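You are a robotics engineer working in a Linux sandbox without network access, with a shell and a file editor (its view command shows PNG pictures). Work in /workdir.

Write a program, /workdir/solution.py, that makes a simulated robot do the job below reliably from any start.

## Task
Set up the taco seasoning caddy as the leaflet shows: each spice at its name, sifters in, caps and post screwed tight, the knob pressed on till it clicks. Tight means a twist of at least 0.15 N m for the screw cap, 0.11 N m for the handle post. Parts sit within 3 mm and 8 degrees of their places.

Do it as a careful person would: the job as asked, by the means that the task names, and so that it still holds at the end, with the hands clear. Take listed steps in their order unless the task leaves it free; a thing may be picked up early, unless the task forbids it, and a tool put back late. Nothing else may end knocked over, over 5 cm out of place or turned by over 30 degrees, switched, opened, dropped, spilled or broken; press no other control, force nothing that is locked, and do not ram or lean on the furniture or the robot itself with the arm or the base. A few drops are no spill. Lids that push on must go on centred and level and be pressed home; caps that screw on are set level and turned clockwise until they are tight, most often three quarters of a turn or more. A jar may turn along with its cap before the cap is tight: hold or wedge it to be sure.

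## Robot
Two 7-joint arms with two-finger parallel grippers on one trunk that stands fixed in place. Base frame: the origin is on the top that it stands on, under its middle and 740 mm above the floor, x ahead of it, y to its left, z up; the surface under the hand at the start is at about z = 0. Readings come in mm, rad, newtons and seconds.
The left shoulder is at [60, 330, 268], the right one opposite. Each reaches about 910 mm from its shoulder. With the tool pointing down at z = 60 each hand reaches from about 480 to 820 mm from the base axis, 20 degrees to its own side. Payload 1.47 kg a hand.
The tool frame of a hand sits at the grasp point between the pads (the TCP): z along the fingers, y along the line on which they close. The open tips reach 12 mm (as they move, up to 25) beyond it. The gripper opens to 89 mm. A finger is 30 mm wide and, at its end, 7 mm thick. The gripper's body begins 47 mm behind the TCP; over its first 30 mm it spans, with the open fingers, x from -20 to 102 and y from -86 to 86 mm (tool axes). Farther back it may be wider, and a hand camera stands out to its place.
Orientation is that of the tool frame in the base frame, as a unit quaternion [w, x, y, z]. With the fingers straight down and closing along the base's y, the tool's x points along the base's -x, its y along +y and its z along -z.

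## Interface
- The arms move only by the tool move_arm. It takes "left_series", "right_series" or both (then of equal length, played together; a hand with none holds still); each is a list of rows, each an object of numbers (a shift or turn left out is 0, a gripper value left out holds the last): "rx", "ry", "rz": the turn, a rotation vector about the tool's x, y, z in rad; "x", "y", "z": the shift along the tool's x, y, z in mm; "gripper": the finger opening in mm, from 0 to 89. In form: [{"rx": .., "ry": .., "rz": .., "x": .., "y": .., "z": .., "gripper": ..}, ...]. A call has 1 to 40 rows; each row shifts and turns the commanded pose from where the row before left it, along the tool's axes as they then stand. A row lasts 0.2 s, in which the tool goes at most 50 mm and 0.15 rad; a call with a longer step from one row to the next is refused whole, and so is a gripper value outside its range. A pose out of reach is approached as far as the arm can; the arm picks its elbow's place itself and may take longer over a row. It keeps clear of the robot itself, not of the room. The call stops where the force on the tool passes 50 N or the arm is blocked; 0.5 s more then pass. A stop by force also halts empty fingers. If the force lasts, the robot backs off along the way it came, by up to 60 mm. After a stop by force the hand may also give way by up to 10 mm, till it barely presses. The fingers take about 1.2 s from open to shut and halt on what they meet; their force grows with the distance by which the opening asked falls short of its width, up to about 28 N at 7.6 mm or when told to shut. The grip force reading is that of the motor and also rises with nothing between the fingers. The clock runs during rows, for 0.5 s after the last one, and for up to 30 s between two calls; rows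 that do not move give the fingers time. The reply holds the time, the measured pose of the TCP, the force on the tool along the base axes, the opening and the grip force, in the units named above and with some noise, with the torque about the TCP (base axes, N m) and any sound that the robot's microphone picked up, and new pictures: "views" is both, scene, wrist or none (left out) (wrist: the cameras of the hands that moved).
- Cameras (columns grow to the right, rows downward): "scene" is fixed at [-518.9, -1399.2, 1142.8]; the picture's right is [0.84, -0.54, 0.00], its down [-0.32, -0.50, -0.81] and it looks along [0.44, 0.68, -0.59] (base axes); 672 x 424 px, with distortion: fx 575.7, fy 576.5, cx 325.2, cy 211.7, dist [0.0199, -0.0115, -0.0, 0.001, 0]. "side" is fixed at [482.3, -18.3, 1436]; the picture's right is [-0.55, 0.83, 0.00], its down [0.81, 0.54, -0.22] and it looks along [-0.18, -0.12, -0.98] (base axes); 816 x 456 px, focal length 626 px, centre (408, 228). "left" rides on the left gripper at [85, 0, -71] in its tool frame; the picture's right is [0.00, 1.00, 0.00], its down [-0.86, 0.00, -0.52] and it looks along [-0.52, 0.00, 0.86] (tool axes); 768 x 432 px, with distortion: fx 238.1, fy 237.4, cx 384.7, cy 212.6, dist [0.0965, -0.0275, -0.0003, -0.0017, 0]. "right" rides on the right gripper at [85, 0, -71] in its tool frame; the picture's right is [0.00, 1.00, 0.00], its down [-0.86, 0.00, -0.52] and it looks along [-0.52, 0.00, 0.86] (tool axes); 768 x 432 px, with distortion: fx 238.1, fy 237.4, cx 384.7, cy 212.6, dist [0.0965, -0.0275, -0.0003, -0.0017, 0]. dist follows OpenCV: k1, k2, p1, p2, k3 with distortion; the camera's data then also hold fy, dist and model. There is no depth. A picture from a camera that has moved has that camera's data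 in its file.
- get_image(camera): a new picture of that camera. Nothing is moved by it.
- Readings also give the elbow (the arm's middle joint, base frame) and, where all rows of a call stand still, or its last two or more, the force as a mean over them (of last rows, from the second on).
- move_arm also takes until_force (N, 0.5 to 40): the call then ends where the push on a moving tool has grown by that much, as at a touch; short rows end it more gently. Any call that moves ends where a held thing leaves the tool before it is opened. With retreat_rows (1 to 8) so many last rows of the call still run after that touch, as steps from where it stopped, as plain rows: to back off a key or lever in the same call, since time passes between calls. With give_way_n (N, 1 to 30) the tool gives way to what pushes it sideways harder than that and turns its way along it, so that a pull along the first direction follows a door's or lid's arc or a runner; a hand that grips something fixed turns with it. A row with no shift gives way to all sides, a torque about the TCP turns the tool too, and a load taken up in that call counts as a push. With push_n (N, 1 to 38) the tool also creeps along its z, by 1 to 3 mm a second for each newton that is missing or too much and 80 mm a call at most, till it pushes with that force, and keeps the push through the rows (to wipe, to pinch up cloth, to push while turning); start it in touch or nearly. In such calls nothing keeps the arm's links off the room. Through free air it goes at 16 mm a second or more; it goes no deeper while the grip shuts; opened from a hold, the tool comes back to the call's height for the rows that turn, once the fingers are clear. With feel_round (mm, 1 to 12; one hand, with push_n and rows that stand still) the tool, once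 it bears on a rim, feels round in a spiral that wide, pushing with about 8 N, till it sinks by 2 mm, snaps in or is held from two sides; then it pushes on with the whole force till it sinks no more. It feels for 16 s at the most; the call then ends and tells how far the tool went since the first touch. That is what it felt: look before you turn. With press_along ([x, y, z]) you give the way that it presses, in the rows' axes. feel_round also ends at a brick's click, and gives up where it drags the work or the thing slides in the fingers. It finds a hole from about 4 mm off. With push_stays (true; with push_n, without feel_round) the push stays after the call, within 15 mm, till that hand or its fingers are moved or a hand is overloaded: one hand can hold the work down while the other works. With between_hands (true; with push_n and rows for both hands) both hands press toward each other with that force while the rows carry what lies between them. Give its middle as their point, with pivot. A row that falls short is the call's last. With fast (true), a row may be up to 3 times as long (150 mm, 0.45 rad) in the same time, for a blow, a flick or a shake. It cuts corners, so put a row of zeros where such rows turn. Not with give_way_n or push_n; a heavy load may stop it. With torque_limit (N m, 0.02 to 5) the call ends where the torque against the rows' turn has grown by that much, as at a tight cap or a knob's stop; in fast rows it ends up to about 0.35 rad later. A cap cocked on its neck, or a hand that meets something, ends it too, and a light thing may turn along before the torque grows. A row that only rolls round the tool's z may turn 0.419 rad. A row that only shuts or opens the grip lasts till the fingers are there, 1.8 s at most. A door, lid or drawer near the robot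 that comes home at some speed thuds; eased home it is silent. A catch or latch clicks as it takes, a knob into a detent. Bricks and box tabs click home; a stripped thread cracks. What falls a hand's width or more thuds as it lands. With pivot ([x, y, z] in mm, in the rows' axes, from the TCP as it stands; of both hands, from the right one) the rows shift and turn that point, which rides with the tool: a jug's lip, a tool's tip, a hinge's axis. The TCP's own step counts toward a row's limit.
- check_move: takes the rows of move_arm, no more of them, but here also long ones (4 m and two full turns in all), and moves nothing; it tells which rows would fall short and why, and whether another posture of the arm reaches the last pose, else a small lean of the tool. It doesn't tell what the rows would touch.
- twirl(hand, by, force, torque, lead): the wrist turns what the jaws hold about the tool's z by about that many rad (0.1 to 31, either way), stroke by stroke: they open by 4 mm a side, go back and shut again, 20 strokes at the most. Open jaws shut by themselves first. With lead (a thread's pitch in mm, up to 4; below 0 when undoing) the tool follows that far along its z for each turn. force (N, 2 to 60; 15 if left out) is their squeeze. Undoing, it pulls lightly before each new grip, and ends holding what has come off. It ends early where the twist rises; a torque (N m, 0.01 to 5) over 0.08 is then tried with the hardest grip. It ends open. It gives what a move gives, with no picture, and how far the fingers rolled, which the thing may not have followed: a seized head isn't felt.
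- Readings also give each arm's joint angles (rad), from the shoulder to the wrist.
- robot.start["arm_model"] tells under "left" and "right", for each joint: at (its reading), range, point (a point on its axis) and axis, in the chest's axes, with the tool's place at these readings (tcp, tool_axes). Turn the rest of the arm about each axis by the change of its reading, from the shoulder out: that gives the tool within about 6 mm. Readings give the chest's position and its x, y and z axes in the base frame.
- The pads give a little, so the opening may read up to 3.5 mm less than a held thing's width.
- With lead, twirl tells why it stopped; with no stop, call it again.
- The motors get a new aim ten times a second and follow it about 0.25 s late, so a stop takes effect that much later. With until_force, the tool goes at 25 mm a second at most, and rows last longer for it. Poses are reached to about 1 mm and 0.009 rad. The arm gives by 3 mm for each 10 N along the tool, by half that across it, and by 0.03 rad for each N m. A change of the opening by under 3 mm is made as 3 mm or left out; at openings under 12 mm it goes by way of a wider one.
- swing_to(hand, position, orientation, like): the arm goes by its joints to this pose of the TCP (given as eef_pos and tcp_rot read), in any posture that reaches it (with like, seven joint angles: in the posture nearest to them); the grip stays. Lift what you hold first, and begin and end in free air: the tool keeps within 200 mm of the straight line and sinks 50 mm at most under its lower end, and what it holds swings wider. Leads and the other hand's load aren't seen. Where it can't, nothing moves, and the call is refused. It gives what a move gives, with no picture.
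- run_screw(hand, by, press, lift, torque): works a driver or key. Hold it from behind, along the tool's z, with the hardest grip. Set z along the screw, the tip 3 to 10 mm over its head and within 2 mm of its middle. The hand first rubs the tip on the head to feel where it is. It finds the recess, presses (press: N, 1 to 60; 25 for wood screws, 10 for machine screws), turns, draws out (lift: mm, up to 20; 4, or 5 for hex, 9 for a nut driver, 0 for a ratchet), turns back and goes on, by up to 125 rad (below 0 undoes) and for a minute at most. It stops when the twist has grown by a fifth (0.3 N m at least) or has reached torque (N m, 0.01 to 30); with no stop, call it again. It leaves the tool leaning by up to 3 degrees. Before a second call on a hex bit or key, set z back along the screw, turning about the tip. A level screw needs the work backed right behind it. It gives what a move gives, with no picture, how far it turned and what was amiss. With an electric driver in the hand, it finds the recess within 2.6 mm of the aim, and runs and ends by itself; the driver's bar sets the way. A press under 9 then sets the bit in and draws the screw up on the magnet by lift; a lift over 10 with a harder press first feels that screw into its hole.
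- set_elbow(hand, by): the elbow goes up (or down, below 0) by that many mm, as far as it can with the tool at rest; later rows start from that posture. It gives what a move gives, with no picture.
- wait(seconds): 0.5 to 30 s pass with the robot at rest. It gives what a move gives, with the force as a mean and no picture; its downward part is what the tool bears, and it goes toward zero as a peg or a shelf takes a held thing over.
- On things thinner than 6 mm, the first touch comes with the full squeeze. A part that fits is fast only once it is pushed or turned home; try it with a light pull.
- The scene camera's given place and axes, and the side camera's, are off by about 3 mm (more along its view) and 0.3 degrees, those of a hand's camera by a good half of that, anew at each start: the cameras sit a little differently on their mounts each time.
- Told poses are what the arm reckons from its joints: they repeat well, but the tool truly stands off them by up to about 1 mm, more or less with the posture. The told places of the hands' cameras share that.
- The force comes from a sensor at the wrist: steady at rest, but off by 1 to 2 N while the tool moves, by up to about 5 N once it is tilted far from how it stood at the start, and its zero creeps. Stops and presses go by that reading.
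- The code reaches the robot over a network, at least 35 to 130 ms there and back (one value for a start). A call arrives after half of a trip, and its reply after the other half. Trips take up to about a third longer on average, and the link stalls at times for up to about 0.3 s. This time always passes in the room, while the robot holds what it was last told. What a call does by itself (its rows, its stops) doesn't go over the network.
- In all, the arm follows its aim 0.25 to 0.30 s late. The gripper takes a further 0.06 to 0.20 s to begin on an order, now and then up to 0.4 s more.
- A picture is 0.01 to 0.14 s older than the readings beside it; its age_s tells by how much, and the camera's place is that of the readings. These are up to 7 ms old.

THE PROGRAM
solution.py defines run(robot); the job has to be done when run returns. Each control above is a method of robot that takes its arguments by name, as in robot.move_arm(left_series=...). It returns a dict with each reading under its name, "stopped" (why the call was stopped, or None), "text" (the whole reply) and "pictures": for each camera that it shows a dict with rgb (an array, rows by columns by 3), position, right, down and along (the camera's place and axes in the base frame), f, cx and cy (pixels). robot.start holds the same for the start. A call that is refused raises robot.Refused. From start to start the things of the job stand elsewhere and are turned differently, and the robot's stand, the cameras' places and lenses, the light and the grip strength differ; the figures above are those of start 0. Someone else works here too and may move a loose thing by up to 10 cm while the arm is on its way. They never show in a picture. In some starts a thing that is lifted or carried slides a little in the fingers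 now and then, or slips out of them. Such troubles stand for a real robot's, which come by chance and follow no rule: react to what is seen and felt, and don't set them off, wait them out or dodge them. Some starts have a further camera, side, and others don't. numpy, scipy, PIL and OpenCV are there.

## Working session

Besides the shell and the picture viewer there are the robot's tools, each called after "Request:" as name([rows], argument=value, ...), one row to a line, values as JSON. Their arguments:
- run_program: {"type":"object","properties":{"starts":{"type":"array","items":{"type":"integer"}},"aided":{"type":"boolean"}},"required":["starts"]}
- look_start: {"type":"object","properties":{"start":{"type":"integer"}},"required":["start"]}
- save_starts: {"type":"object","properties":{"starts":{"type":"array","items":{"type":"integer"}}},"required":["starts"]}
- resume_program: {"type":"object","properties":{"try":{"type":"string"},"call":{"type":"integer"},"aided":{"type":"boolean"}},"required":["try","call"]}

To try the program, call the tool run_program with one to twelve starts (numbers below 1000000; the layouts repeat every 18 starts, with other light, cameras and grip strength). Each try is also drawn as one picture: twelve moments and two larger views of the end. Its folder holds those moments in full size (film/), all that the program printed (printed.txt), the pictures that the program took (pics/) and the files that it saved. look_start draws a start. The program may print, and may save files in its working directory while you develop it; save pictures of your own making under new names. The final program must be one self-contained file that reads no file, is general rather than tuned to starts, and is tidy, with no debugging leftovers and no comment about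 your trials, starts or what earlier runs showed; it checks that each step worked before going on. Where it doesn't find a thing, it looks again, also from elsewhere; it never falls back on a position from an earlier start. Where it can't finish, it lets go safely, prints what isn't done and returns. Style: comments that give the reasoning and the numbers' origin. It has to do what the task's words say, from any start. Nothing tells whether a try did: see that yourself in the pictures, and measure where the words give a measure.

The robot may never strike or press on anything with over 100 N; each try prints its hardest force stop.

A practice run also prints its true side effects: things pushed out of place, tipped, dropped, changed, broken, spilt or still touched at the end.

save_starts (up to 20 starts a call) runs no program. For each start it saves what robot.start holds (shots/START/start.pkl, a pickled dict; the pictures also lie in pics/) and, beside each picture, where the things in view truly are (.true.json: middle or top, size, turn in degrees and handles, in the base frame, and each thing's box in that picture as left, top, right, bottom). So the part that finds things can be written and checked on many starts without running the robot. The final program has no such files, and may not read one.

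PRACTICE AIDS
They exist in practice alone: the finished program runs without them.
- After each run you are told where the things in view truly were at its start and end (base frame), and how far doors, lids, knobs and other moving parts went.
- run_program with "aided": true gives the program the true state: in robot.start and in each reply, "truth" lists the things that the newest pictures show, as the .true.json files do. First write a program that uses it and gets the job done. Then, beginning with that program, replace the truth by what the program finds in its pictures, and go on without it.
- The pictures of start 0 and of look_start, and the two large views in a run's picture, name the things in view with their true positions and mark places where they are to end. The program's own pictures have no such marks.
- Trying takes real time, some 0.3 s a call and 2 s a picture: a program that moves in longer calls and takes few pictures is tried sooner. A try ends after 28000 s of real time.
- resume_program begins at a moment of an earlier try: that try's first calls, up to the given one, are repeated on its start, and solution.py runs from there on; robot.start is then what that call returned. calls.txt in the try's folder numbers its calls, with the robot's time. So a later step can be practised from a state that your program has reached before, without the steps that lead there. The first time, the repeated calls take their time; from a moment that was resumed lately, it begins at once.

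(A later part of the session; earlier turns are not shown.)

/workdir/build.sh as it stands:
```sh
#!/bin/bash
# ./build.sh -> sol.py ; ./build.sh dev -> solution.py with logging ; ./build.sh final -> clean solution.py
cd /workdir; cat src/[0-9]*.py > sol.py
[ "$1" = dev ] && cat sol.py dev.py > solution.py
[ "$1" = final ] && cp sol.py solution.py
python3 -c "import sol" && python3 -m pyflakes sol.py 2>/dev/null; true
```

```bash
cd /workdir && cat src/30_find.py src/40_arm.py src/50_room.py
```

```text
# ---------------------------------------------------------------- finding things

def learn_wood(camera, shots):
    """The table is the commonest brown thing in a survey; its colour is the reference for all others."""
    r, g, b = np.vstack([s.rgb[::4, ::4][s.clear[::4, ::4]] for s in shots]).T.astype(float)
    brown = (r > g) & (g > b) & (b < 0.6 * r) & (r > 50)
    camera.wood = np.median(np.c_[r, g, b][brown], 0)


def likeness(kind, points, shots, facing=np.zeros(3)):
    """From 0 to 1, how well each set of points (second last axis) has each of the kind's tints.
    Shade mostly moves brightness; a hue scatters the more, the stronger it is."""
    scatter = (0.55, 0.12, 0.3) + np.abs(kind.tints) * (0, 0.2, 0.3)
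    total, seen = 0.0, 0.0
    for shot in shots:
        match = np.exp(-0.5 * (((shot.tint(points)[..., None, :] - kind.tints) / scatter) ** 2).sum(-1))
        # Near pictures say more than far ones, and glass mirrors the room when seen at a slant.
        sight = shot.eye - points
        square = np.where(facing.any(-1), np.maximum((unit(sight) * facing).sum(-1) - 0.3, 0), 1)
        weight = np.isfinite(match) * (square / np.maximum(norm(sight), 150) ** 2)[..., None]
        total, seen = total + (np.nan_to_num(match) * weight).sum(-2), seen + weight.sum(-2)
    return total / (seen + 1e-6)


def attitudes(kind, fallen):
    """The ways a part can rest on a level top at height 0, with its middle over the origin."""
    ways = [about_z(a * DEG) for a in (range(0, 90, 15) if kind.square else (0,))]
    if fallen:
        step = 10 if kind is POST else 20
        ways = [about_z(a * DEG) @ turn((0, 90 * DEG, 0)) for a in range(0, 360, step)]
        if kind in (SIFTER, CAP, KNOB):
            # Upside down, or with one side up on the edge of a mat.
            ways += [FLIPPED[:3, :3]] + [turn((x, y, 0)) for x, y in circle(24 * DEG, 8)]
    return np.array([pose(-R @ kind.middle * (1, 1, 0) - UP * (kind.hull @ R[2]).min(), R) for R in ways])


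class Part:
    def __init__(self, kind, T):
        self.kind, self.T = kind, T
        self.name = kind.name
        self.rating = self.quality = 0.0

    @property
    def centre(self):
        return apply(self.T, self.kind.middle)

    @property
    def hull(self):
        return apply(self.T, self.kind.hull)

    def tints(self, shots):
        skin = self.kind.skin
        return likeness(self.kind, apply(self.T, skin[:, :3]), shots, skin[:, 3:] @ self.T[:3, :3].T)


def best_fit(kind, seeds, shots, reaches=(4, 3, 2, 1.5, 1, 1), lean=0.15):
    """Fits the model from each seed and returns the best supported result as a part."""
    spread = (4, 4, 4, lean, lean, 0.15 * kind.square)
    fits = np.array([fit(kind.model, T, shots, spread, reaches, kind.height / 2, T[:3, :3])[0] for T in seeds])
    mean, root = support(kind.model, fits, shots)
    i = np.argmax(mean * root)
    part = Part(kind, fits[i])
    part.quality = mean[i]
    part.rating = mean[i] * root[i] * np.sqrt(part.tints(shots).max())
    return part


def search(kind, places, shots, fallen, most):
    """Looks for parts resting at the given places (x, y, height of the top there). Colour picks the
    places worth trying, the blurred edges rank them, and the best are fitted in full."""
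    ways = attitudes(kind, fallen)
    inside = np.c_[circle(kind.radius / 2, 3), [apply(ways[0], kind.middle)[2]] * 3]
    places = places[likeness(kind, places[:, None] + inside, shots).max(-1) > 0.15]
    poses = np.tile(ways, (len(places), 1, 1, 1))
    poses[:, :, :3, 3] += places[:, None]
    poses = poses.reshape(-1, 4, 4)
    if len(poses) > 8000:
        poses = poses[np.argsort(-np.prod(support(kind.model[::7], poses, shots, 1), 0))[:8000]]
    score = np.prod(support(kind.model, poses, shots, 1), 0)
    centres = poses[:, :3, :3] @ kind.middle + poses[:, :3, 3]
    found = []
    while len(found) < most and (score > 1).any():
        near = norm(centres - centres[score.argmax()]) < max(kind.radius, 17)
        rivals = np.flatnonzero(near)[np.argsort(-score[near])[:5]]
        found.append(best_fit(kind, poses[rivals], shots))
        score[near] = 0
    return found


def overlap(a, b):
    """Whether two finds cannot both be real, because their axes come too near each other."""
    axes = [apply(p.T, p.kind.middle + np.outer(np.linspace(-1, 1, 9), UP) * max(p.kind.height / 2 - p.kind.radius, 0)) for p in (a, b)]
    return norm(axes[0][:, None] - axes[1]).min() < 0.75 * (a.kind.radius + b.kind.radius)


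def find(kind, places, shots, known=(), most=10, fallen=True):
    """The parts of a kind that the shots show, standing or fallen, best first, apart from known ones."""
    found = []
    tried = search(kind, places, shots, False, most) + (search(kind, places, shots, True, most) if fallen else [])
    for part in sorted(tried, key=lambda p: -p.rating):
        if part.rating > 4 and part.quality > kind.clear and not any(overlap(part, o) for o in found + list(known)):
            found.append(part)
    return found


def name_shakers(found, shots, taken=()):
    """Gives each spice that is still wanted the candidate that suits it best, all taken together."""
    merit = np.array([p.rating * p.tints(shots) / p.tints(shots).max() for p in found]).reshape(-1, len(SPICES))
    merit[:, [spice in taken for spice in SPICES]] = 0
    named = []
    for i, k in zip(*linear_sum_assignment(-np.log(merit + 0.1))):
        if merit[i, k] > 3:
            found[i].name = list(SPICES)[k]
            named.append(found[i])
    return named


def flat_poses(xyyaw):
    poses = np.tile(np.eye(4), (len(xyyaw), 1, 1))
    poses[:, :2, 3], poses[:, :3, :3] = xyyaw[:, :2], about_z(xyyaw[:, 2])
    return poses


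def find_standing(model, xyyaw, shots):
    """The best pose of a large thing that stands on the table, and its support."""
    poses = flat_poses(xyyaw)
    best = np.argsort(-np.prod(support(model[::len(model) // 60], poses, shots, 2), 0))[:8]
    fits = np.array([fit(model, T, shots, (8, 8, 0, 0, 0, 0.1), (6, 4, 3, 2, 1))[0] for T in poses[best]])
    mean, root = support(model, fits, shots)
    return fits[np.argmax(mean * root)], mean[np.argmax(mean * root)]


def reads_as(grey, word):
    """How well dark lettering, three pixels to the mm, matches the word in plain bold capitals."""
    font = ImageFont.load_default(60)
    sheet = Image.new('L', (500, 100))
    ImageDraw.Draw(sheet).text((10, 10), word, 255, font, stroke_width=2, stroke_fill=255)
    letters = np.float32(sheet.crop(sheet.getbbox()))

    def strokes(image):
        return cv2.GaussianBlur(image, (0, 0), 1.5) - cv2.GaussianBlur(image, (0, 0), 6)

    # The words fill 46 to 54 mm of the label's 58; a capital is about 0.95 as wide as it is high.
    sizes = [(w, round(w / len(word) / aspect)) for w in range(138, 163, 3) for aspect in (0.8, 0.95)]
    patterns = (np.pad(cv2.resize(letters, size, interpolation=cv2.INTER_AREA), 3) for size in sizes)
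    return max(cv2.matchTemplate(-strokes(grey), strokes(p), cv2.TM_CCOEFF_NORMED).max() for p in patterns)


def read_pockets(caddy, shots):
    """Reads the label on the rim before each pocket. Returns each spice's pocket number, and by
    how much this reading beats the next best one."""
    match = np.zeros((5, 5))
    # The label's middle lies 36 mm out from the pocket's, and the letters' feet point outwards.
    on_label = grid(36 + np.arange(-24, 25) / 3, np.arange(-87, 88) / 3, (0,))
    for k, pocket in enumerate(POCKETS):
        T = caddy @ pocket
        points = apply(T, on_label)
        # The pocket's wall hides the label from a camera on its inner side.
        usable = [s for s in shots if s.sees(s.pixels(points), 50).all()]
        if usable:
            shot = max(usable, key=lambda s: unit(s.eye - points.mean(0)) @ (T[:3, 0] + UP))
            grey = np.float32(sample(shot.rgb, shot.pixels(points)).mean(-1).reshape(49, -1))
            match[:, k] = [reads_as(grey, word) for word in SPICES]
    orders = np.array(list(itertools.permutations(range(5))))
    totals = match[np.arange(5), orders].sum(1)
    second, best = np.argsort(totals)[-2:]
    return dict(zip(SPICES, orders[best])), totals[best] - totals[second]


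# ---------------------------------------------------------------- the arms

class Trouble(Exception):
    """A step did not go as meant; the step above it looks again and tries anew."""


class NoWay(Trouble):
    """A move was not begun."""


DOWN = np.diag([1.0, -1.0, -1.0])       # fingers down, the camera on the side of +x


def pointing(p, yaw, lean=0.0):
    """A tool pose with the camera on the side of that bearing; a positive lean lifts the camera."""
    return pose(p, about_z(yaw) @ DOWN @ turn((0, lean, 0)))


def backed(T, by):
    return T @ pose((0, 0, -by))


class Arm:
    def __init__(self, robot, name, readings):
        self.robot, self.name, self.readings = robot, name, readings
        self.side = 1 if name == 'left' else -1
        self.camera = Camera()
        self.held = None            # (part, its pose in the tool frame)
        self.heard = ''             # the replies' texts, kept for the sounds in them
        self.aim = self.tool        # rows count from the commanded pose, so it is kept track of
        model = robot.start['arm_model'][name]
        chest = pose(robot.start['chest position'], np.array(robot.start['chest axes']).T)
        self.rest, self.limits = np.array(model['at']), np.array(model['range'])
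        self.points, self.axes = apply(chest, model['point']), unit(np.array(model['axis']) @ chest[:3, :3].T)
        self.rest_tool = chest @ pose(model['tcp'], np.array(model['tool_axes']).T)
        self.base = self.points[0, :2]

    @property
    def tool(self):
        w, x, y, z = self.readings[self.name + '_tcp_rot']
        return pose(self.readings[self.name + '_eef_pos'], Rotation.from_quat((x, y, z, w)).as_matrix())

    @property
    def opening(self):
        return self.readings[self.name + '_gripper_width']

    @property
    def joints(self):
        return np.array(self.readings[self.name + '_joint angles'])

    def forward(self, joints):
        """The tool's pose, and each joint's point and axis."""
        T, points, axes = np.eye(4), [], []
        for R, point, axis in zip(turn(self.axes * (joints - self.rest)[:, None]), self.points, self.axes):
            points.append(T[:3, :3] @ point + T[:3, 3])
            axes.append(T[:3, :3] @ axis)
            T = T @ pose(point - R @ point, R)
        return T @ self.rest_tool, np.array(points), np.array(axes)

    def solve(self, T, joints=None, roll=2.3):
        """Joint angles for a pose with the elbow straight up, or None if it is not well within reach.
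        In rows the arm shifts its elbow and so its last joint by up to 0.7 rad, and swings about
        when that joint meets its end at 3.05: hence the limit on the roll."""
        fresh = joints is None
        if fresh:
            heading = bearing(apply(T, (0, 0, -200))[:2] - self.base)
            yaw = np.arctan2(T[1, 0] + T[0, 1], T[0, 0] - T[1, 1])
            way = np.sign(self.axes[0, 2])
            joints = (way * heading, -0.1, 0, 2, 0, 1.2, way * wrap(heading - yaw))
        joints, used = np.array(joints, float), [0, 1, 3, 4, 5, 6]
        for _ in range(25):
            now, points, axes = self.forward(joints)
            error = np.r_[(T[:3, 3] - now[:3, 3]) / 300, turn_vector(T[:3, :3] @ now[:3, :3].T)]
            if np.abs(error).max() < 1e-3:
                break
            J = np.r_[np.cross(axes, now[:3, 3] - points).T / 300, axes.T][:, used]
            step = J.T @ np.linalg.solve(J @ J.T + 1e-4 * np.eye(6), error)
            joints[used] += step * min(1, 0.5 / np.abs(step).max())
        else:
            return None
        if fresh:
            joints[6] = wrap(joints[6])
        inside = (joints > self.limits[:, 0] + 0.06).all() and (joints < self.limits[:, 1] - 0.06).all()
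        # Not stretched out (fourth joint), and the wrist not straight (sixth), where it would whip round.
        return joints if inside and joints[3] > 0.7 and joints[5] > 0.2 and abs(joints[6]) < roll else None

    def call(self, control, **arguments):
        try:
            reply = getattr(self.robot, control)(**arguments)
        except self.robot.Refused as refusal:
            raise NoWay(f'{control} was refused: {refusal}') from None
        self.readings.update(reply)
        self.heard += reply['text']
        if self.held and 'left the tool' in (reply['stopped'] or ''):
            self.aim, name, self.held = self.tool, self.held[0].name, None
            raise Trouble(f'the {name} slipped out of the fingers')
        return reply

    def rows(self, waypoints, step):
        """Straight rows from the commanded pose through the waypoints, within a row's 0.15 rad."""
        rows, now = [], self.aim
        for T in waypoints:
            shift, spin = T[:3, 3] - now[:3, 3], turn_vector(now[:3, :3].T @ T[:3, :3])
            n = int(max(norm(shift) / step, norm(spin) / 0.145)) + 1
            for i in range(n):
                R = now[:3, :3] @ turn(spin * i / n)
                rows.append(dict(zip(('x', 'y', 'z', 'rx', 'ry', 'rz'), (np.r_[R.T @ shift, spin] / n).tolist())))
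            now = T
        return rows

    def play(self, rows, **options):
        return self.call('move_arm', **{self.name + '_series': rows}, **options)

    def move(self, *waypoints, step=35, opening=None):
        """Through free air."""
        rows = self.rows(waypoints, step)
        if opening is not None:
            rows[0]['gripper'] = float(opening)
        for i in range(0, len(rows), 40):
            stopped = self.play(rows[i:i + 40])['stopped']
            if stopped:
                self.aim = self.tool
                raise Trouble(stopped)
        self.arrive(waypoints[-1])

    def arrive(self, goal):
        """Poses are reached to 1 mm and 0.009 rad; a greater miss means that the count was off."""
        miss = np.linalg.inv(goal) @ self.tool
        far, turned = norm(miss[:3, 3]), norm(turn_vector(miss[:3, :3]))
        self.aim = goal if far < 1.8 and turned < 0.014 else self.tool
        if far > 12 or turned > 0.1:
            raise Trouble(f'the {self.name} hand fell {far:.0f} mm short')

    def feel(self, shift, force):
        """Goes straight until it has gone all the way or meets that force; tells whether it touched."""
        start, way = self.aim, unit(shift)
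        touched = bool(self.play(self.rows([shifted(start, shift)], 5), until_force=force)['stopped'])
        self.aim = shifted(start, way * ((self.tool - start)[:3, 3] @ way) if touched else shift)
        return touched

    def ease(self, force):
        """Takes a push off again. The arm bends under a load, so that the commanded pose runs on by a
        good 0.5 mm for each newton; easing off on the spot brings the two together without dragging."""
        self.play([{}] * (4 + int(force / 6)), push_n=2, give_way_n=1)
        self.aim = self.tool

    def swing(self, T, joints):
        x, y, z, w = Rotation.from_matrix(T[:3, :3]).as_quat().tolist()
        stopped = self.call('swing_to', hand=self.name, position=T[:3, 3].tolist(), orientation=[w, x, y, z],
                            like=joints.tolist())['stopped']
        if stopped:
            self.aim = self.tool
            raise Trouble(stopped)
        self.arrive(T)

    def grip(self, opening):
        self.play([{'gripper': float(opening)}])

    def look(self):
        picture = self.robot.get_image(camera=self.name)['pictures'][self.name]
        return Shot(picture, self.camera, self.tool, self.opening)


# ---------------------------------------------------------------- what is in the way

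class Solid:
    """A box whose upright edges are rounded; with radius = half width it is a cylinder."""

    def __init__(self, T, half_x, half_y, bottom, top, radius=0.0):
        self.inverse = np.linalg.inv(T @ pose((0, 0, (bottom + top) / 2)))
        self.half, self.radius = np.array([half_x, half_y, (top - bottom) / 2]), radius

    def distance(self, points):
        q = np.abs(apply(self.inverse, points)) - self.half
        x, y, z = q[..., 0] + self.radius, q[..., 1] + self.radius, q[..., 2]
        side = np.hypot(np.maximum(x, 0), np.maximum(y, 0)) + np.minimum(np.maximum(x, y), 0) - self.radius
        return np.hypot(np.maximum(side, 0), np.maximum(z, 0)) + np.minimum(np.maximum(side, z), 0)


def cylinder(T, radius, bottom, top):
    return Solid(T, radius, radius, bottom, top, radius)


def solids_of(part):
    if part.kind is SHAKER:
        return [Solid(part.T, 21, 21, 0, 65, 5), cylinder(part.T, 17.3, 60, 82)]
    if part.kind is SIFTER:
        return [cylinder(part.T, 14, 0, 8), cylinder(part.T, 17.2, 7.5, 13.5)]
    return [cylinder(part.T, part.kind.radius, 0, part.kind.height)]


def finger_balls(opening):
    """The fingers as rows of (x, y, z, radius) in the tool frame: 30 wide, 7 thick at the tip, then 12."""
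    half, tip, across = opening / 2, finger_reach(opening), np.linspace(-15, 15, 5)
    finger = np.vstack([grid(across, (half, half + 7), (tip,), (0,)),
                        grid(across, (half, half + 12), tip - np.array([8, 20, 34]), (0,))])
    return np.vstack([finger, finger * (1, -1, 1, 1)])


def body_balls(opening):
    """The rest of the hand, with about 5 mm to spare all round."""
    half, tip = opening / 2, finger_reach(opening)
    links = np.array([(0, half + 18, tip - 50, 16), (0, half + 27, tip - 68, 18), (0, 46 + half / 2, -66, 22)])
    return np.vstack([links, links * (1, -1, 1, 1),
                      grid((-12, 12), (-36, -12, 12, 36), (-72, -100), (29,)),      # housing
                      grid((55, 86), (-8, 8), (-74,), (27,)),                       # camera on its bracket
                      grid((-56,), (-12, 12), (-118, -148), (27,)),                 # box on the wrist
                      grid((0,), (0,), (-140, -190, -240, -280), (55,))])           # wrist


def hand_balls(opening):
    return np.vstack([finger_balls(opening), body_balls(opening)])


def clearance(balls, poses, solids):
    """For each tool pose, the least distance between the balls and the solids (at most 60)."""
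    poses = np.reshape(poses, (-1, 4, 4))
    points = balls[:, :3] @ poses[:, :3, :3].transpose(0, 2, 1) + poses[:, None, :3, 3]
    least = np.full(len(poses), 60.0)
    span = (norm(balls[:, :3]) + balls[:, 3]).max()
    for solid in solids:
        near = solid.distance(poses[:, :3, 3]) < span + least
        if near.any():
            least[near] = np.minimum(least[near], (solid.distance(points[near]) - balls[:, 3]).min(1))
    return least


class Room:
    """Where everything stands, as far as it has been seen."""

    def __init__(self, arms):
        # Each arm's foot, first link and shoulder (which the robot gives a wide berth), and the trunk's pole.
        self.fixed = [cylinder(pose((*arm.base, 0)), *sizes) for arm in arms for sizes in ((64, 0, 14), (52, 0, 330), (80, 200, 350))]
        self.fixed.append(Solid(np.eye(4), 75, 60, 0, 900, 45))
        self.caddy, self.leaflet = None, None
        self.mats, self.parts = [], []
        self.mounted = {}       # part: its pose in the caddy's frame

    def add_leaflet(self, T):
        """The card stands against the wall, under a shelf that comes as far forward as its foot."""
        self.leaflet = T
        face = T @ pose(R=turn((0, -60 * DEG, 0))) @ pose((150, 0, 0))
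        self.fixed += [Solid(face, 150, 211, -150, 2), Solid(T @ pose((395, 0, 0)), 200, 2000, -100, 1500),
                       Solid(T @ pose((200, 0, 0)), 215, 2000, 585, 1500)]

    def move_caddy(self, T):
        self.caddy = T
        for part, local in self.mounted.items():
            part.T = T @ local

    def ground(self):
        """What parts may rest on, and fingertips may come within a millimetre of."""
        solids = [Solid(np.eye(4), 3000, 3000, -500, 0)] + self.mats
        if self.caddy is not None:
            solids.append(cylinder(self.caddy, 115, -50, FLOOR))
        return solids

    def things(self, but=()):
        solids = self.fixed + [s for part in self.parts if part not in but for s in solids_of(part)]
        if self.caddy is not None:
            solids += [Solid(self.caddy @ T, 24.8, 24.8, -5, 16, 6) for T in POCKETS] + [cylinder(self.caddy, 4, 0, 36)]
        return solids

    def height(self, xy):
        """The height of the ground at these places."""
        points = at_height(np.reshape(xy, (-1, 2)), 1.0)
        return np.max([(s.distance(points) < 0) * (s.half[2] - s.inverse[2, 3]) for s in self.ground()[1:]]
                      + [np.zeros(len(points))], 0)

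    def places(self, centre, half_x, half_y, step=5):
        """A grid of places on the ground, less those inside the robot, the leaflet or the wall."""
        xy = grid(np.arange(-half_x, half_x, step), np.arange(-half_y, half_y, step)) + centre[:2]
        places = np.c_[xy, self.height(xy)]
        return places[np.min([s.distance(places + 5 * UP) for s in self.fixed], 0) > 3]

    def perches(self):
        """Places above the caddy's floor where a part may have come to rest: the pockets' walls, the shakers."""
        xy = grid(*[np.arange(-100, 101, 5)] * 2)
        tops = [apply(p.T, at_height(xy[norm(xy) < 21], p.kind.height)) for p in self.mounted]
        return np.vstack([apply(self.caddy, at_height(xy[norm(xy) < 101], FLOOR + 14))] + tops)

    def blinds(self, but=()):
        """The corners of what may hide a part from a camera."""
        hulls = [part.hull for part in self.parts if part not in but]
        return hulls + ([] if self.leaflet is None else [apply(self.leaflet, LEAFLET_HULL)])
```

```bash
cd /workdir && cat src/60_plan.py src/70_look.py; ls devexp.py
```

```text
# ---------------------------------------------------------------- planning grasps and ways

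def approach(kind):
    """The last stretch to a grasp runs straight along the fingers, from 25 mm or more clear of the part."""
    return max(55, kind.height - kind.pinch + kind.depth + 25)


def holds(kind):
    """All ways to hold a part, as (cost, lean against its axis, tool pose in the part's frame).
    The fingers always close across the axis, through a point at the kind's pinch height. That point
    may also lie near a corner of the pads, which lets a leaning hand pinch things close to the table."""
    spots = [(0, kind.depth, 0), (1.5, kind.depth / 2, 0)]
    spots += [(cost, depth, way * shift) for way in (-1, 1) for cost, depth, shift in
              ((2, kind.depth, 8), (3, kind.depth / 2, 9), (5, 1.5, 12.5))]
    ways = []
    for spin, lean in grid(np.arange(0, 360, 90 if kind.square else 15), np.arange(-180, 180, 5)) * DEG:
        R = pointing((0, 0, 0), spin, lean)[:3, :3]
        for cost, depth, shift in spots:
            ways.append((cost, lean, pose(kind.pinch * UP - R @ (shift, 0, finger_reach(kind.width) - depth), R)))
    return [np.array(column) for column in zip(*ways)]


def held_balls(part, grasp):
    """The held part's rims and middle, in the tool frame; grasp is the part's pose in that frame."""
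    kind = part.kind
    rings = np.vstack([at_height(kind.outline, z) for z in np.linspace(0, kind.height, 2 + int(kind.height / 35))])
    return np.c_[apply(grasp, rings), np.zeros(len(rings))]


def lean_of(grasp):
    """The tool's lean against the axis of the part that it holds."""
    return np.arctan2(grasp[0, 2], -grasp[2, 2])


class Planner:
    def __init__(self, room):
        self.room = room
        self.holds = {kind: holds(kind) for kind in KINDS}

    def fits(self, part, T, play, beside=(), gap=0.8):
        """The room that the hand has for coming in to T round the part and shutting, or None.
        It may come close to the ground and to the parts beside; the rest counts as room."""
        width, room = part.kind.width, self.room
        way = [backed(T, d) for d in (0, 12, 30, approach(part.kind))] + [shifted(T, 25 * UP)]
        close = room.ground() + [s for other in beside for s in solids_of(other)]
        if clearance(hand_balls(width), T, close)[0] < gap:
            return None
        least = clearance(hand_balls(width + play), way, room.things([part, *beside])).min()
        if least < gap + 0.7 or clearance(hand_balls(width + play), way, close).min() < gap:
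            return None
        return least

    def settings(self, arm, part, grasp, seats, beside, gap=0.8):
        """The tool poses, best first, that put the held part into one of the seats."""
        rated = []
        for seat in seats:
            T = seat @ np.linalg.inv(grasp)
            least = self.fits(part, T, 8, beside, gap)
            joints = None if least is None else arm.solve(T)
            if joints is not None and arm.solve(backed(T, approach(part.kind)), joints) is not None:
                change = norm(turn_vector(T[:3, :3] @ arm.tool[:3, :3].T))
                cost = 0.5 * change + 3 * max(0, abs(joints[6]) - 1.6)
                if part.kind is POST:
                    # It must be well into its thread before it is let go: leave the wrist room to turn.
                    cost = 3 * np.sign(arm.axes[0, 2]) * joints[6]
                rated.append((cost + max(0, 10 - least), T))
        return [T for _, T in sorted(rated, key=lambda r: r[0])]

    def grasp(self, arm, part, seats, beside, near=None, steps=3):
        """The best grasp as (tool pose, play of the open fingers, put-down), or None. The put-down is
        None if the part can go straight to a seat; else it is the tool pose that sets it down for a new grasp."""
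        kind = part.kind
        T_part = part.T
        if not kind.square:
            # A round part has no front: take the one that makes its y level.
            T_part = T_part @ pose(R=about_z(bearing(T_part[2, :2]) if tilt(T_part) > 0.1 else -bearing(T_part[:, 0])))
        costs, leans, local = self.holds[kind]
        tools = T_part @ local
        slant = np.arccos(np.clip(-tools[:, 2, 2], -1, 1))
        direct = np.abs(leans) <= kind.lean + 0.01
        # A hand can lean about 60 degrees before its wrist comes down on the table.
        costs = costs + 8 * np.abs(leans) + 2 * slant + 100 * ~direct
        costs[(slant > 66 * DEG) | (~direct & ((steps == 1) | (np.abs(tools[:, 2, 1]) > 0.2)))] = np.inf
        if near is not None:
            costs += 3 * np.arccos(np.clip((np.einsum('nij,ij->n', tools[:, :3, :3], near[:3, :3]) - 1) / 2, -1, 1))
        # The cheap test for the ground comes first, for all at once.
        open_ = np.flatnonzero(np.isfinite(costs))
        costs[open_[clearance(hand_balls(kind.width), tools[open_], [s for s in self.room.ground()]) < 0.8]] = np.inf
        under = [p for p in beside if norm(p.centre[:2] - part.centre[:2]) < 30]
        best, best_cost, reach, dead_ends = None, np.inf, {}, set()
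        for i in np.argsort(costs):
            if costs[i] >= best_cost:
                break
            T, key = tools[i], tools[i, :3, :3].tobytes()
            if key not in reach:
                reach[key] = arm.solve(T)
            if reach[key] is None or leans[i] in dead_ends or clearance(body_balls(kind.width), T, solids_of(part))[0] < -3:
                continue
            rooms = [(self.fits(part, T, play, under), play) for play in (14, 8)]
            rated = [(0.7 * max(0, 10 - least) + 0.5 * (14 - play), play) for least, play in rooms if least is not None]
            if not rated:
                continue
            cost = costs[i] + min(rated)[0] + 3 * max(0, abs(reach[key][6]) - 1.6)
            if cost >= best_cost or arm.solve(backed(T, approach(kind)), reach[key]) is None:
                continue
            grasp, rest = np.linalg.inv(local[i]), None
            if direct[i]:
                if not self.settings(arm, part, grasp, seats[::len(seats) // 4], beside):
                    continue
            else:
                rest = self.put_down(arm, part, grasp, lambda at: self.could_go_on(at, arm, part, seats, beside, steps - 1))
                if rest is None:
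                    dead_ends.add(leans[i])
                    continue
            best, best_cost = (T, min(rated)[1], rest), cost
        return best

    def free_spots(self, arm, part):
        """Level places on or just beside the arm's mat with room all round, the roomiest first."""
        places = self.room.places(self.room.caddy[:2, 3] + (0, arm.side * 270), 200, 125, 25)
        ring = circle(part.kind.radius + max(12, part.kind.height / 2))
        level = np.array([np.ptp(self.room.height(p[:2] + ring)) == 0 and p[2] < FLOOR for p in places])
        space = np.min([s.distance(places + 10 * UP) for s in self.room.things([part])], 0)
        # All leans are within reach at about 380 mm from the arm's foot.
        merit = np.minimum(space, 110) - 0.3 * np.abs(norm(places[:, :2] - arm.base) - 380)
        merit[~level | (space < norm(ring[0]) + 5)] = -np.inf
        spots = []
        while len(spots) < 4 and np.isfinite(merit).any():
            spots.append(places[merit.argmax()])
            merit[norm(places - spots[-1]) < 60] = -np.inf
        return spots

    def put_down(self, arm, part, grasp, will_do=lambda T: True):
        """A tool pose that sets the part on the table, as upright as the hand can manage, or None.
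        Where it will not end up standing, will_do is asked about the part's pose."""
        kind, lean = part.kind, lean_of(grasp)
        # Tall parts can only stand or lie, and the post not even stand. Flat ones settle by themselves.
        tilts = {SHAKER: (0, 90), POST: (90,)}.get(kind, (0, 20, 40, 90, 180))
        spots = self.free_spots(arm, part)
        for tip in np.sign(lean or 1) * DEG * np.array(tilts):
            if not -50 * DEG < lean - tip < 66 * DEG:
                continue
            for spot, yaw in itertools.product(spots, np.arange(0, 360, 30) * DEG):
                R = pointing((0, 0, 0), yaw, lean - tip)[:3, :3] @ grasp[:3, :3]
                rest = pose(spot - R @ kind.middle * (1, 1, 0) - UP * (kind.hull @ R[2]).min(), R)
                ways = self.settings(arm, part, grasp, [rest], ())
                if ways and (abs(tip) < 45 * DEG or will_do(rest)):
                    return ways[0]
        return None

    def could_go_on(self, T, arm, part, seats, beside, steps):
        """Looks a step ahead: could the part be taken further if it lay at T?"""
        now, part.T = part.T, T
        plan = self.grasp(arm, part, seats, beside, steps=steps)
        part.T = now
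        return plan is not None

    def route(self, arm, goal, balls, solids):
        """Waypoints from the arm's pose to the goal that keep 10 mm clear of everything, or None.
        The way is as low as it can be, and goes round the caddy rather than over it, so that a part
        that slips does not fall far, nor in among the shakers."""
        start = arm.tool
        a, b = start[:2, 3], goal[:2, 3]
        M = goal[:3, :3] @ start[:3, :3].T
        short = np.arctan2(M[1, 0] - M[0, 1], M[0, 0] + M[1, 1])
        vias = [(a + b) / 2]
        if norm(b - a) > 120:
            vias += [v for v in np.vstack([circle(165, 10, self.room.caddy[:2, 3]), circle(90, 6, vias[0])])
                     if norm(v - a) + norm(v - b) < 1.6 * norm(b - a)]
        first = arm.solve(start, arm.joints * (1, 1, 0, 1, 1, 1, 1), roll=3.0)
        last = arm.solve(goal, roll=3.0)
        if first is None or last is None:
            return None
        # Of the two ways round, the one that the last joint's range allows.
        way = np.sign(arm.axes[0, 2])
        needed = way * (last[0] - first[0]) - way * (last[6] - first[6])
        yaw = short + 2 * np.pi * round((needed - short) / (2 * np.pi))
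        rest = turn_vector(start[:3, :3].T @ about_z(-yaw) @ goal[:3, :3])
        ways = []
        for via in vias:
            legs = np.cumsum([0, norm(via - a) + 1e-3, norm(b - via) + 1e-3])
            t = np.linspace(0, 1, int(max(legs[2] / 20, (abs(yaw) + norm(rest)) / 0.13)) + 2)
            poses = np.tile(np.eye(4), (len(t), 1, 1))
            poses[:, :3, :3] = about_z(t * yaw) @ start[:3, :3] @ turn(np.outer(t, rest))
            for k in (0, 1):
                poses[:, k, 3] = np.interp(t * legs[2], legs, (a[k], via[k], b[k]))
            poses[:, 2, 3] = min(start[2, 3], goal[2, 3])
            blocked = np.ones(len(t), bool)
            while blocked.any() and poses[:, 2, 3].max() < 280:
                blocked[blocked] = clearance(balls, poses[blocked], solids) < 10
                poses[blocked, 2, 3] += 8
            if blocked.any():
                continue
            # One hump with gentle flanks, widened by a step because the arm cuts corners.
            z = np.r_[start[2, 3], poses[:, 2, 3], goal[2, 3]]
            z = np.maximum(np.maximum(z[:-2], z[2:]), z[1:-1])
            z = (z - 30 * np.abs(np.subtract.outer(np.arange(len(z)), np.arange(len(z))))).max(1)
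            poses[:, 2, 3] = z = np.minimum(np.maximum.accumulate(z), np.maximum.accumulate(z[::-1])[::-1])
            over = norm(poses[:, :2, 3] - self.room.caddy[:2, 3]) < 60
            ways.append((legs[2] * np.mean(30 + z - z.min() + 200 * over), poses))
        for _, poses in sorted(ways, key=lambda w: w[0]):
            joints = first
            for T in poses[1::2]:
                joints = None if joints is None else arm.solve(T, joints, roll=max(2.5, abs(first[6]) + 0.1))
            if joints is not None:
                return [*poses, goal]
        return None


# ---------------------------------------------------------------- getting about and looking

SAFE = 195              # with the TCP this high, the empty hand passes over the post on its peg
CAMERA = (85, 0, -71)   # in the tool frame; it looks 31 degrees off the fingers


class Scout:
    """Moves the empty hands about, and keeps the room up to date from what they see."""

    def __init__(self, room):
        self.room = room
        self.doubts = []        # finds that a close look did not bear out

    def is_free(self, poses, margin):
        return clearance(hand_balls(70), poses, self.room.things()).min() > margin

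    def lifted(self, arm, T):
        """T at a height to travel at, and drawn towards the middle of the arm's reach if it has to be."""
        middle = arm.base + 380 * unit(T[:2, 3] - arm.base)
        for share, height in grid(np.linspace(0, 1, 9), (SAFE, SAFE + 35)):
            high = shifted(T, np.r_[share * (middle - T[:2, 3]), max(0, height - T[2, 3])])
            if self.is_free([high], 14) and arm.solve(high, roll=np.pi) is not None:
                return high
        raise NoWay(f'the {arm.name} hand cannot get above {T[:2, 3].round()}')

    def legs(self, arm, start, end, splits=3):
        """Joint angles to swing through, or None. A swing that would bulge into something is cut in two."""
        path = np.array([arm.forward(joints)[0] for joints in np.linspace(start, end, 25)])
        if path[:, 2, 3].min() > SAFE - 25 and self.is_free(path[1:-1], 10):
            return [end]
        for rise in (0, 40) if splits else ():
            middle = pose((path[0, :3, 3] + path[-1, :3, 3]) / 2 + rise * UP, path[12, :3, :3])
            joints = arm.solve(middle, (start + end) / 2, np.pi)
            if joints is not None and self.is_free([middle], 14):
                halves = [self.legs(arm, a, b, splits - 1) for a, b in ((start, joints), (joints, end))]
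                if all(halves):
                    return halves[0] + halves[1]
        return None

    def travel(self, arm, goal):
        """Goes by the joints, which also brings the elbow back to the top; up and over if need be."""
        over = goal
        legs = self.legs(arm, arm.joints, arm.solve(goal, roll=np.pi), 0)
        if not legs:
            up, over = self.lifted(arm, arm.aim), self.lifted(arm, goal)
            if not np.allclose(up, arm.aim):
                arm.move(up)
            legs = self.legs(arm, arm.joints, arm.solve(over, roll=np.pi))
        if not legs:
            raise NoWay(f'there is no free way for the {arm.name} hand')
        for joints in legs:
            arm.swing(over if joints is legs[-1] else arm.forward(joints)[0], joints)
        if not np.allclose(over, goal):
            arm.move(goal)

    def park(self, arm):
        self.travel(arm, pointing((300, arm.side * 580, 240), arm.side * 30 * DEG))

    def visit(self, arm, poses, most=9):
        """A picture from each of the poses that can be got to."""
        shots = []
        for T in poses:
            if len(shots) < most and arm.solve(T, roll=2.7) is not None and self.is_free([T], 12):
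                try:
                    self.travel(arm, T)
                except NoWay:
                    continue
                shots.append(arm.look())
        return shots

    def scan(self, arm, x=340):
        """Straight down from 310 mm, where a picture takes in 1000 by 550 mm, along the arm's side."""
        T = pointing((0, 0, 0), -arm.side * 90 * DEG, 31 * DEG)
        return self.visit(arm, [shifted(T, (x, arm.side * y, 310) - apply(T, CAMERA)) for y in (590, 440, 290, 140, -10)])

    def views(self, arm, point, angles=(-55, 55), most=4):
        """Close pictures of a point from several sides; the angles count from the side away from the arm."""
        away = point[:2] - arm.base
        # Near its own foot and at the end of its reach, the hand has to stand off and look across.
        over = np.r_[arm.base + np.clip(norm(away), 260, 640) * unit(away), max(175, point[2] + 85)]
        yaws = bearing(away) + DEG * np.array(angles)
        return self.visit(arm, [pointing(over + about_z(yaw)[:, 0] * 25, yaw) for yaw in yaws], most)

    def calibrate(self, arm):
        """Seen from four sides, the caddy must stay in one place: that shows how the camera really sits."""
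        shots = self.views(arm, self.room.caddy[:3, 3], (-135, -45, 45, 135))
        T, arm.camera.mount = fit(CADDY, self.room.caddy, shots, (3, 3, 0, 0, 0, 0.03, 1.7, 1.7, 3, 0.004, 0.004, 0.004),
                                  (5, 4, 3, 2, 1.5, 1, 1, 1))
        self.room.move_caddy(T)
        return shots

    def find_furniture(self, shots):
        """The caddy, the leaflet behind it, and a mat on each side."""
        room = self.room
        T, quality = find_standing(CADDY, grid(np.arange(180, 560, 9), np.arange(-400, 400, 9), np.arange(0, 72, 9) * DEG), shots)
        if quality < 0.2:
            raise Trouble('the caddy is not to be seen')
        room.move_caddy(T)
        room.add_leaflet(find_standing(LEAFLET, grid(np.arange(400, 680, 8), np.arange(-400, 400, 8),
                                                     np.arange(-20, 21, 4) * DEG), shots)[0])
        for side, halves in zip((1, -1), MATS):
            near = grid(np.arange(-64, 65, 8) + T[0, 3], side * np.arange(200, 360, 8) + T[1, 3], np.arange(-20, 21, 4) * DEG)
            mat, quality = find_standing(marking(oblong(*halves, 12, 2), MAT, 0, spacing=15), near, shots)
            room.mats.append(Solid(mat, *halves, -50, MAT, 12))

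    def follow_caddy(self, shots):
        """The caddy stands loose and creeps under the work. Tells whether it is still about there."""
        for shot in shots:
            shot.hide(self.room.blinds())
        T = fit(CADDY, self.room.caddy, shots, (2, 2, 0, 0, 0, 0.025))[0]
        seen = support(CADDY, T[None], shots)[0][0] > 0.25
        if seen:
            self.room.move_caddy(T)
        return seen

    def refind_caddy(self, shots):
        """Searches 130 mm and 36 degrees round its last pose; a turn of 72 would confuse the pockets."""
        if not self.follow_caddy(shots):
            T = self.room.caddy
            for shot in shots:
                shot.hide([])
            T, quality = find_standing(CADDY, grid(*[np.arange(-130, 131, 6)] * 2, np.arange(-33, 34, 6) * DEG)
                                       + (*T[:2, 3], bearing(T[:, 0])), shots)
            if quality > 0.15:
                self.room.move_caddy(T)
                self.follow_caddy(shots)

    def take_stock(self, shots, kinds, sides):
        """Finds the loose parts of these kinds afresh, on the left (1) or right (-1) of the table or both."""
        room = self.room
        room.parts = [p for p in room.parts if p.kind not in kinds or p in room.mounted]
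        for shot in shots:
            shot.hide(room.blinds())
        places = room.places(np.array([380, 0]), 320, 760)
        dy = places[:, 1] - room.caddy[1, 3]
        places = np.vstack([places[np.any([side * dy > -130 for side in sides], 0)], room.perches()])
        for kind in kinds:
            taken = [p.name for p in room.mounted if p.kind is kind]
            found = find(kind, places, shots, room.mounted) if len(taken) < kind.count else []
            for part in found:
                part.rating /= 1 + sum(overlap(part, doubt) for doubt in self.doubts if doubt.kind is kind)
            found.sort(key=lambda p: -p.rating)
            room.parts += name_shakers(found, shots, taken) if kind is SHAKER else found[:kind.count - len(taken)]

    def refit(self, part, shots):
        """Corrects a part's pose from close pictures; the last of them must still show it there."""
        kind, room = part.kind, self.room
        for shot in shots:
            shot.hide(room.blinds([part]))
        # Glass shows edges within edges, so a shaker's fit may stick: it is begun from several places.
        offsets = np.vstack([np.zeros(2), circle(3, 6 if kind is SHAKER else 3)])
        found = best_fit(kind, [shifted(part.T, (x, y, 0)) for x, y in offsets], shots, (6, 4, 3, 2, 1.5, 1, 1))
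        if min(found.quality, support(kind.model, found.T[None], shots[-1:])[0][0]) < 0.8 * kind.clear:
            self.doubts.append(part)
            raise Trouble(f'the {part.name} is not where it was seen')
        # With one side on a mat a part tilts by 7 degrees or more, so less than 4.5 is an error of the fit.
        if tilt(found.T) < 4.5 * DEG:
            R = about_z(bearing(found.T[:, 0]))
            found.T = pose(found.centre - R @ kind.middle, R)
        part.T, part.quality = found.T, found.quality
```

```bash
cd /workdir && ./build.sh dev
```

```text
(no output)
```

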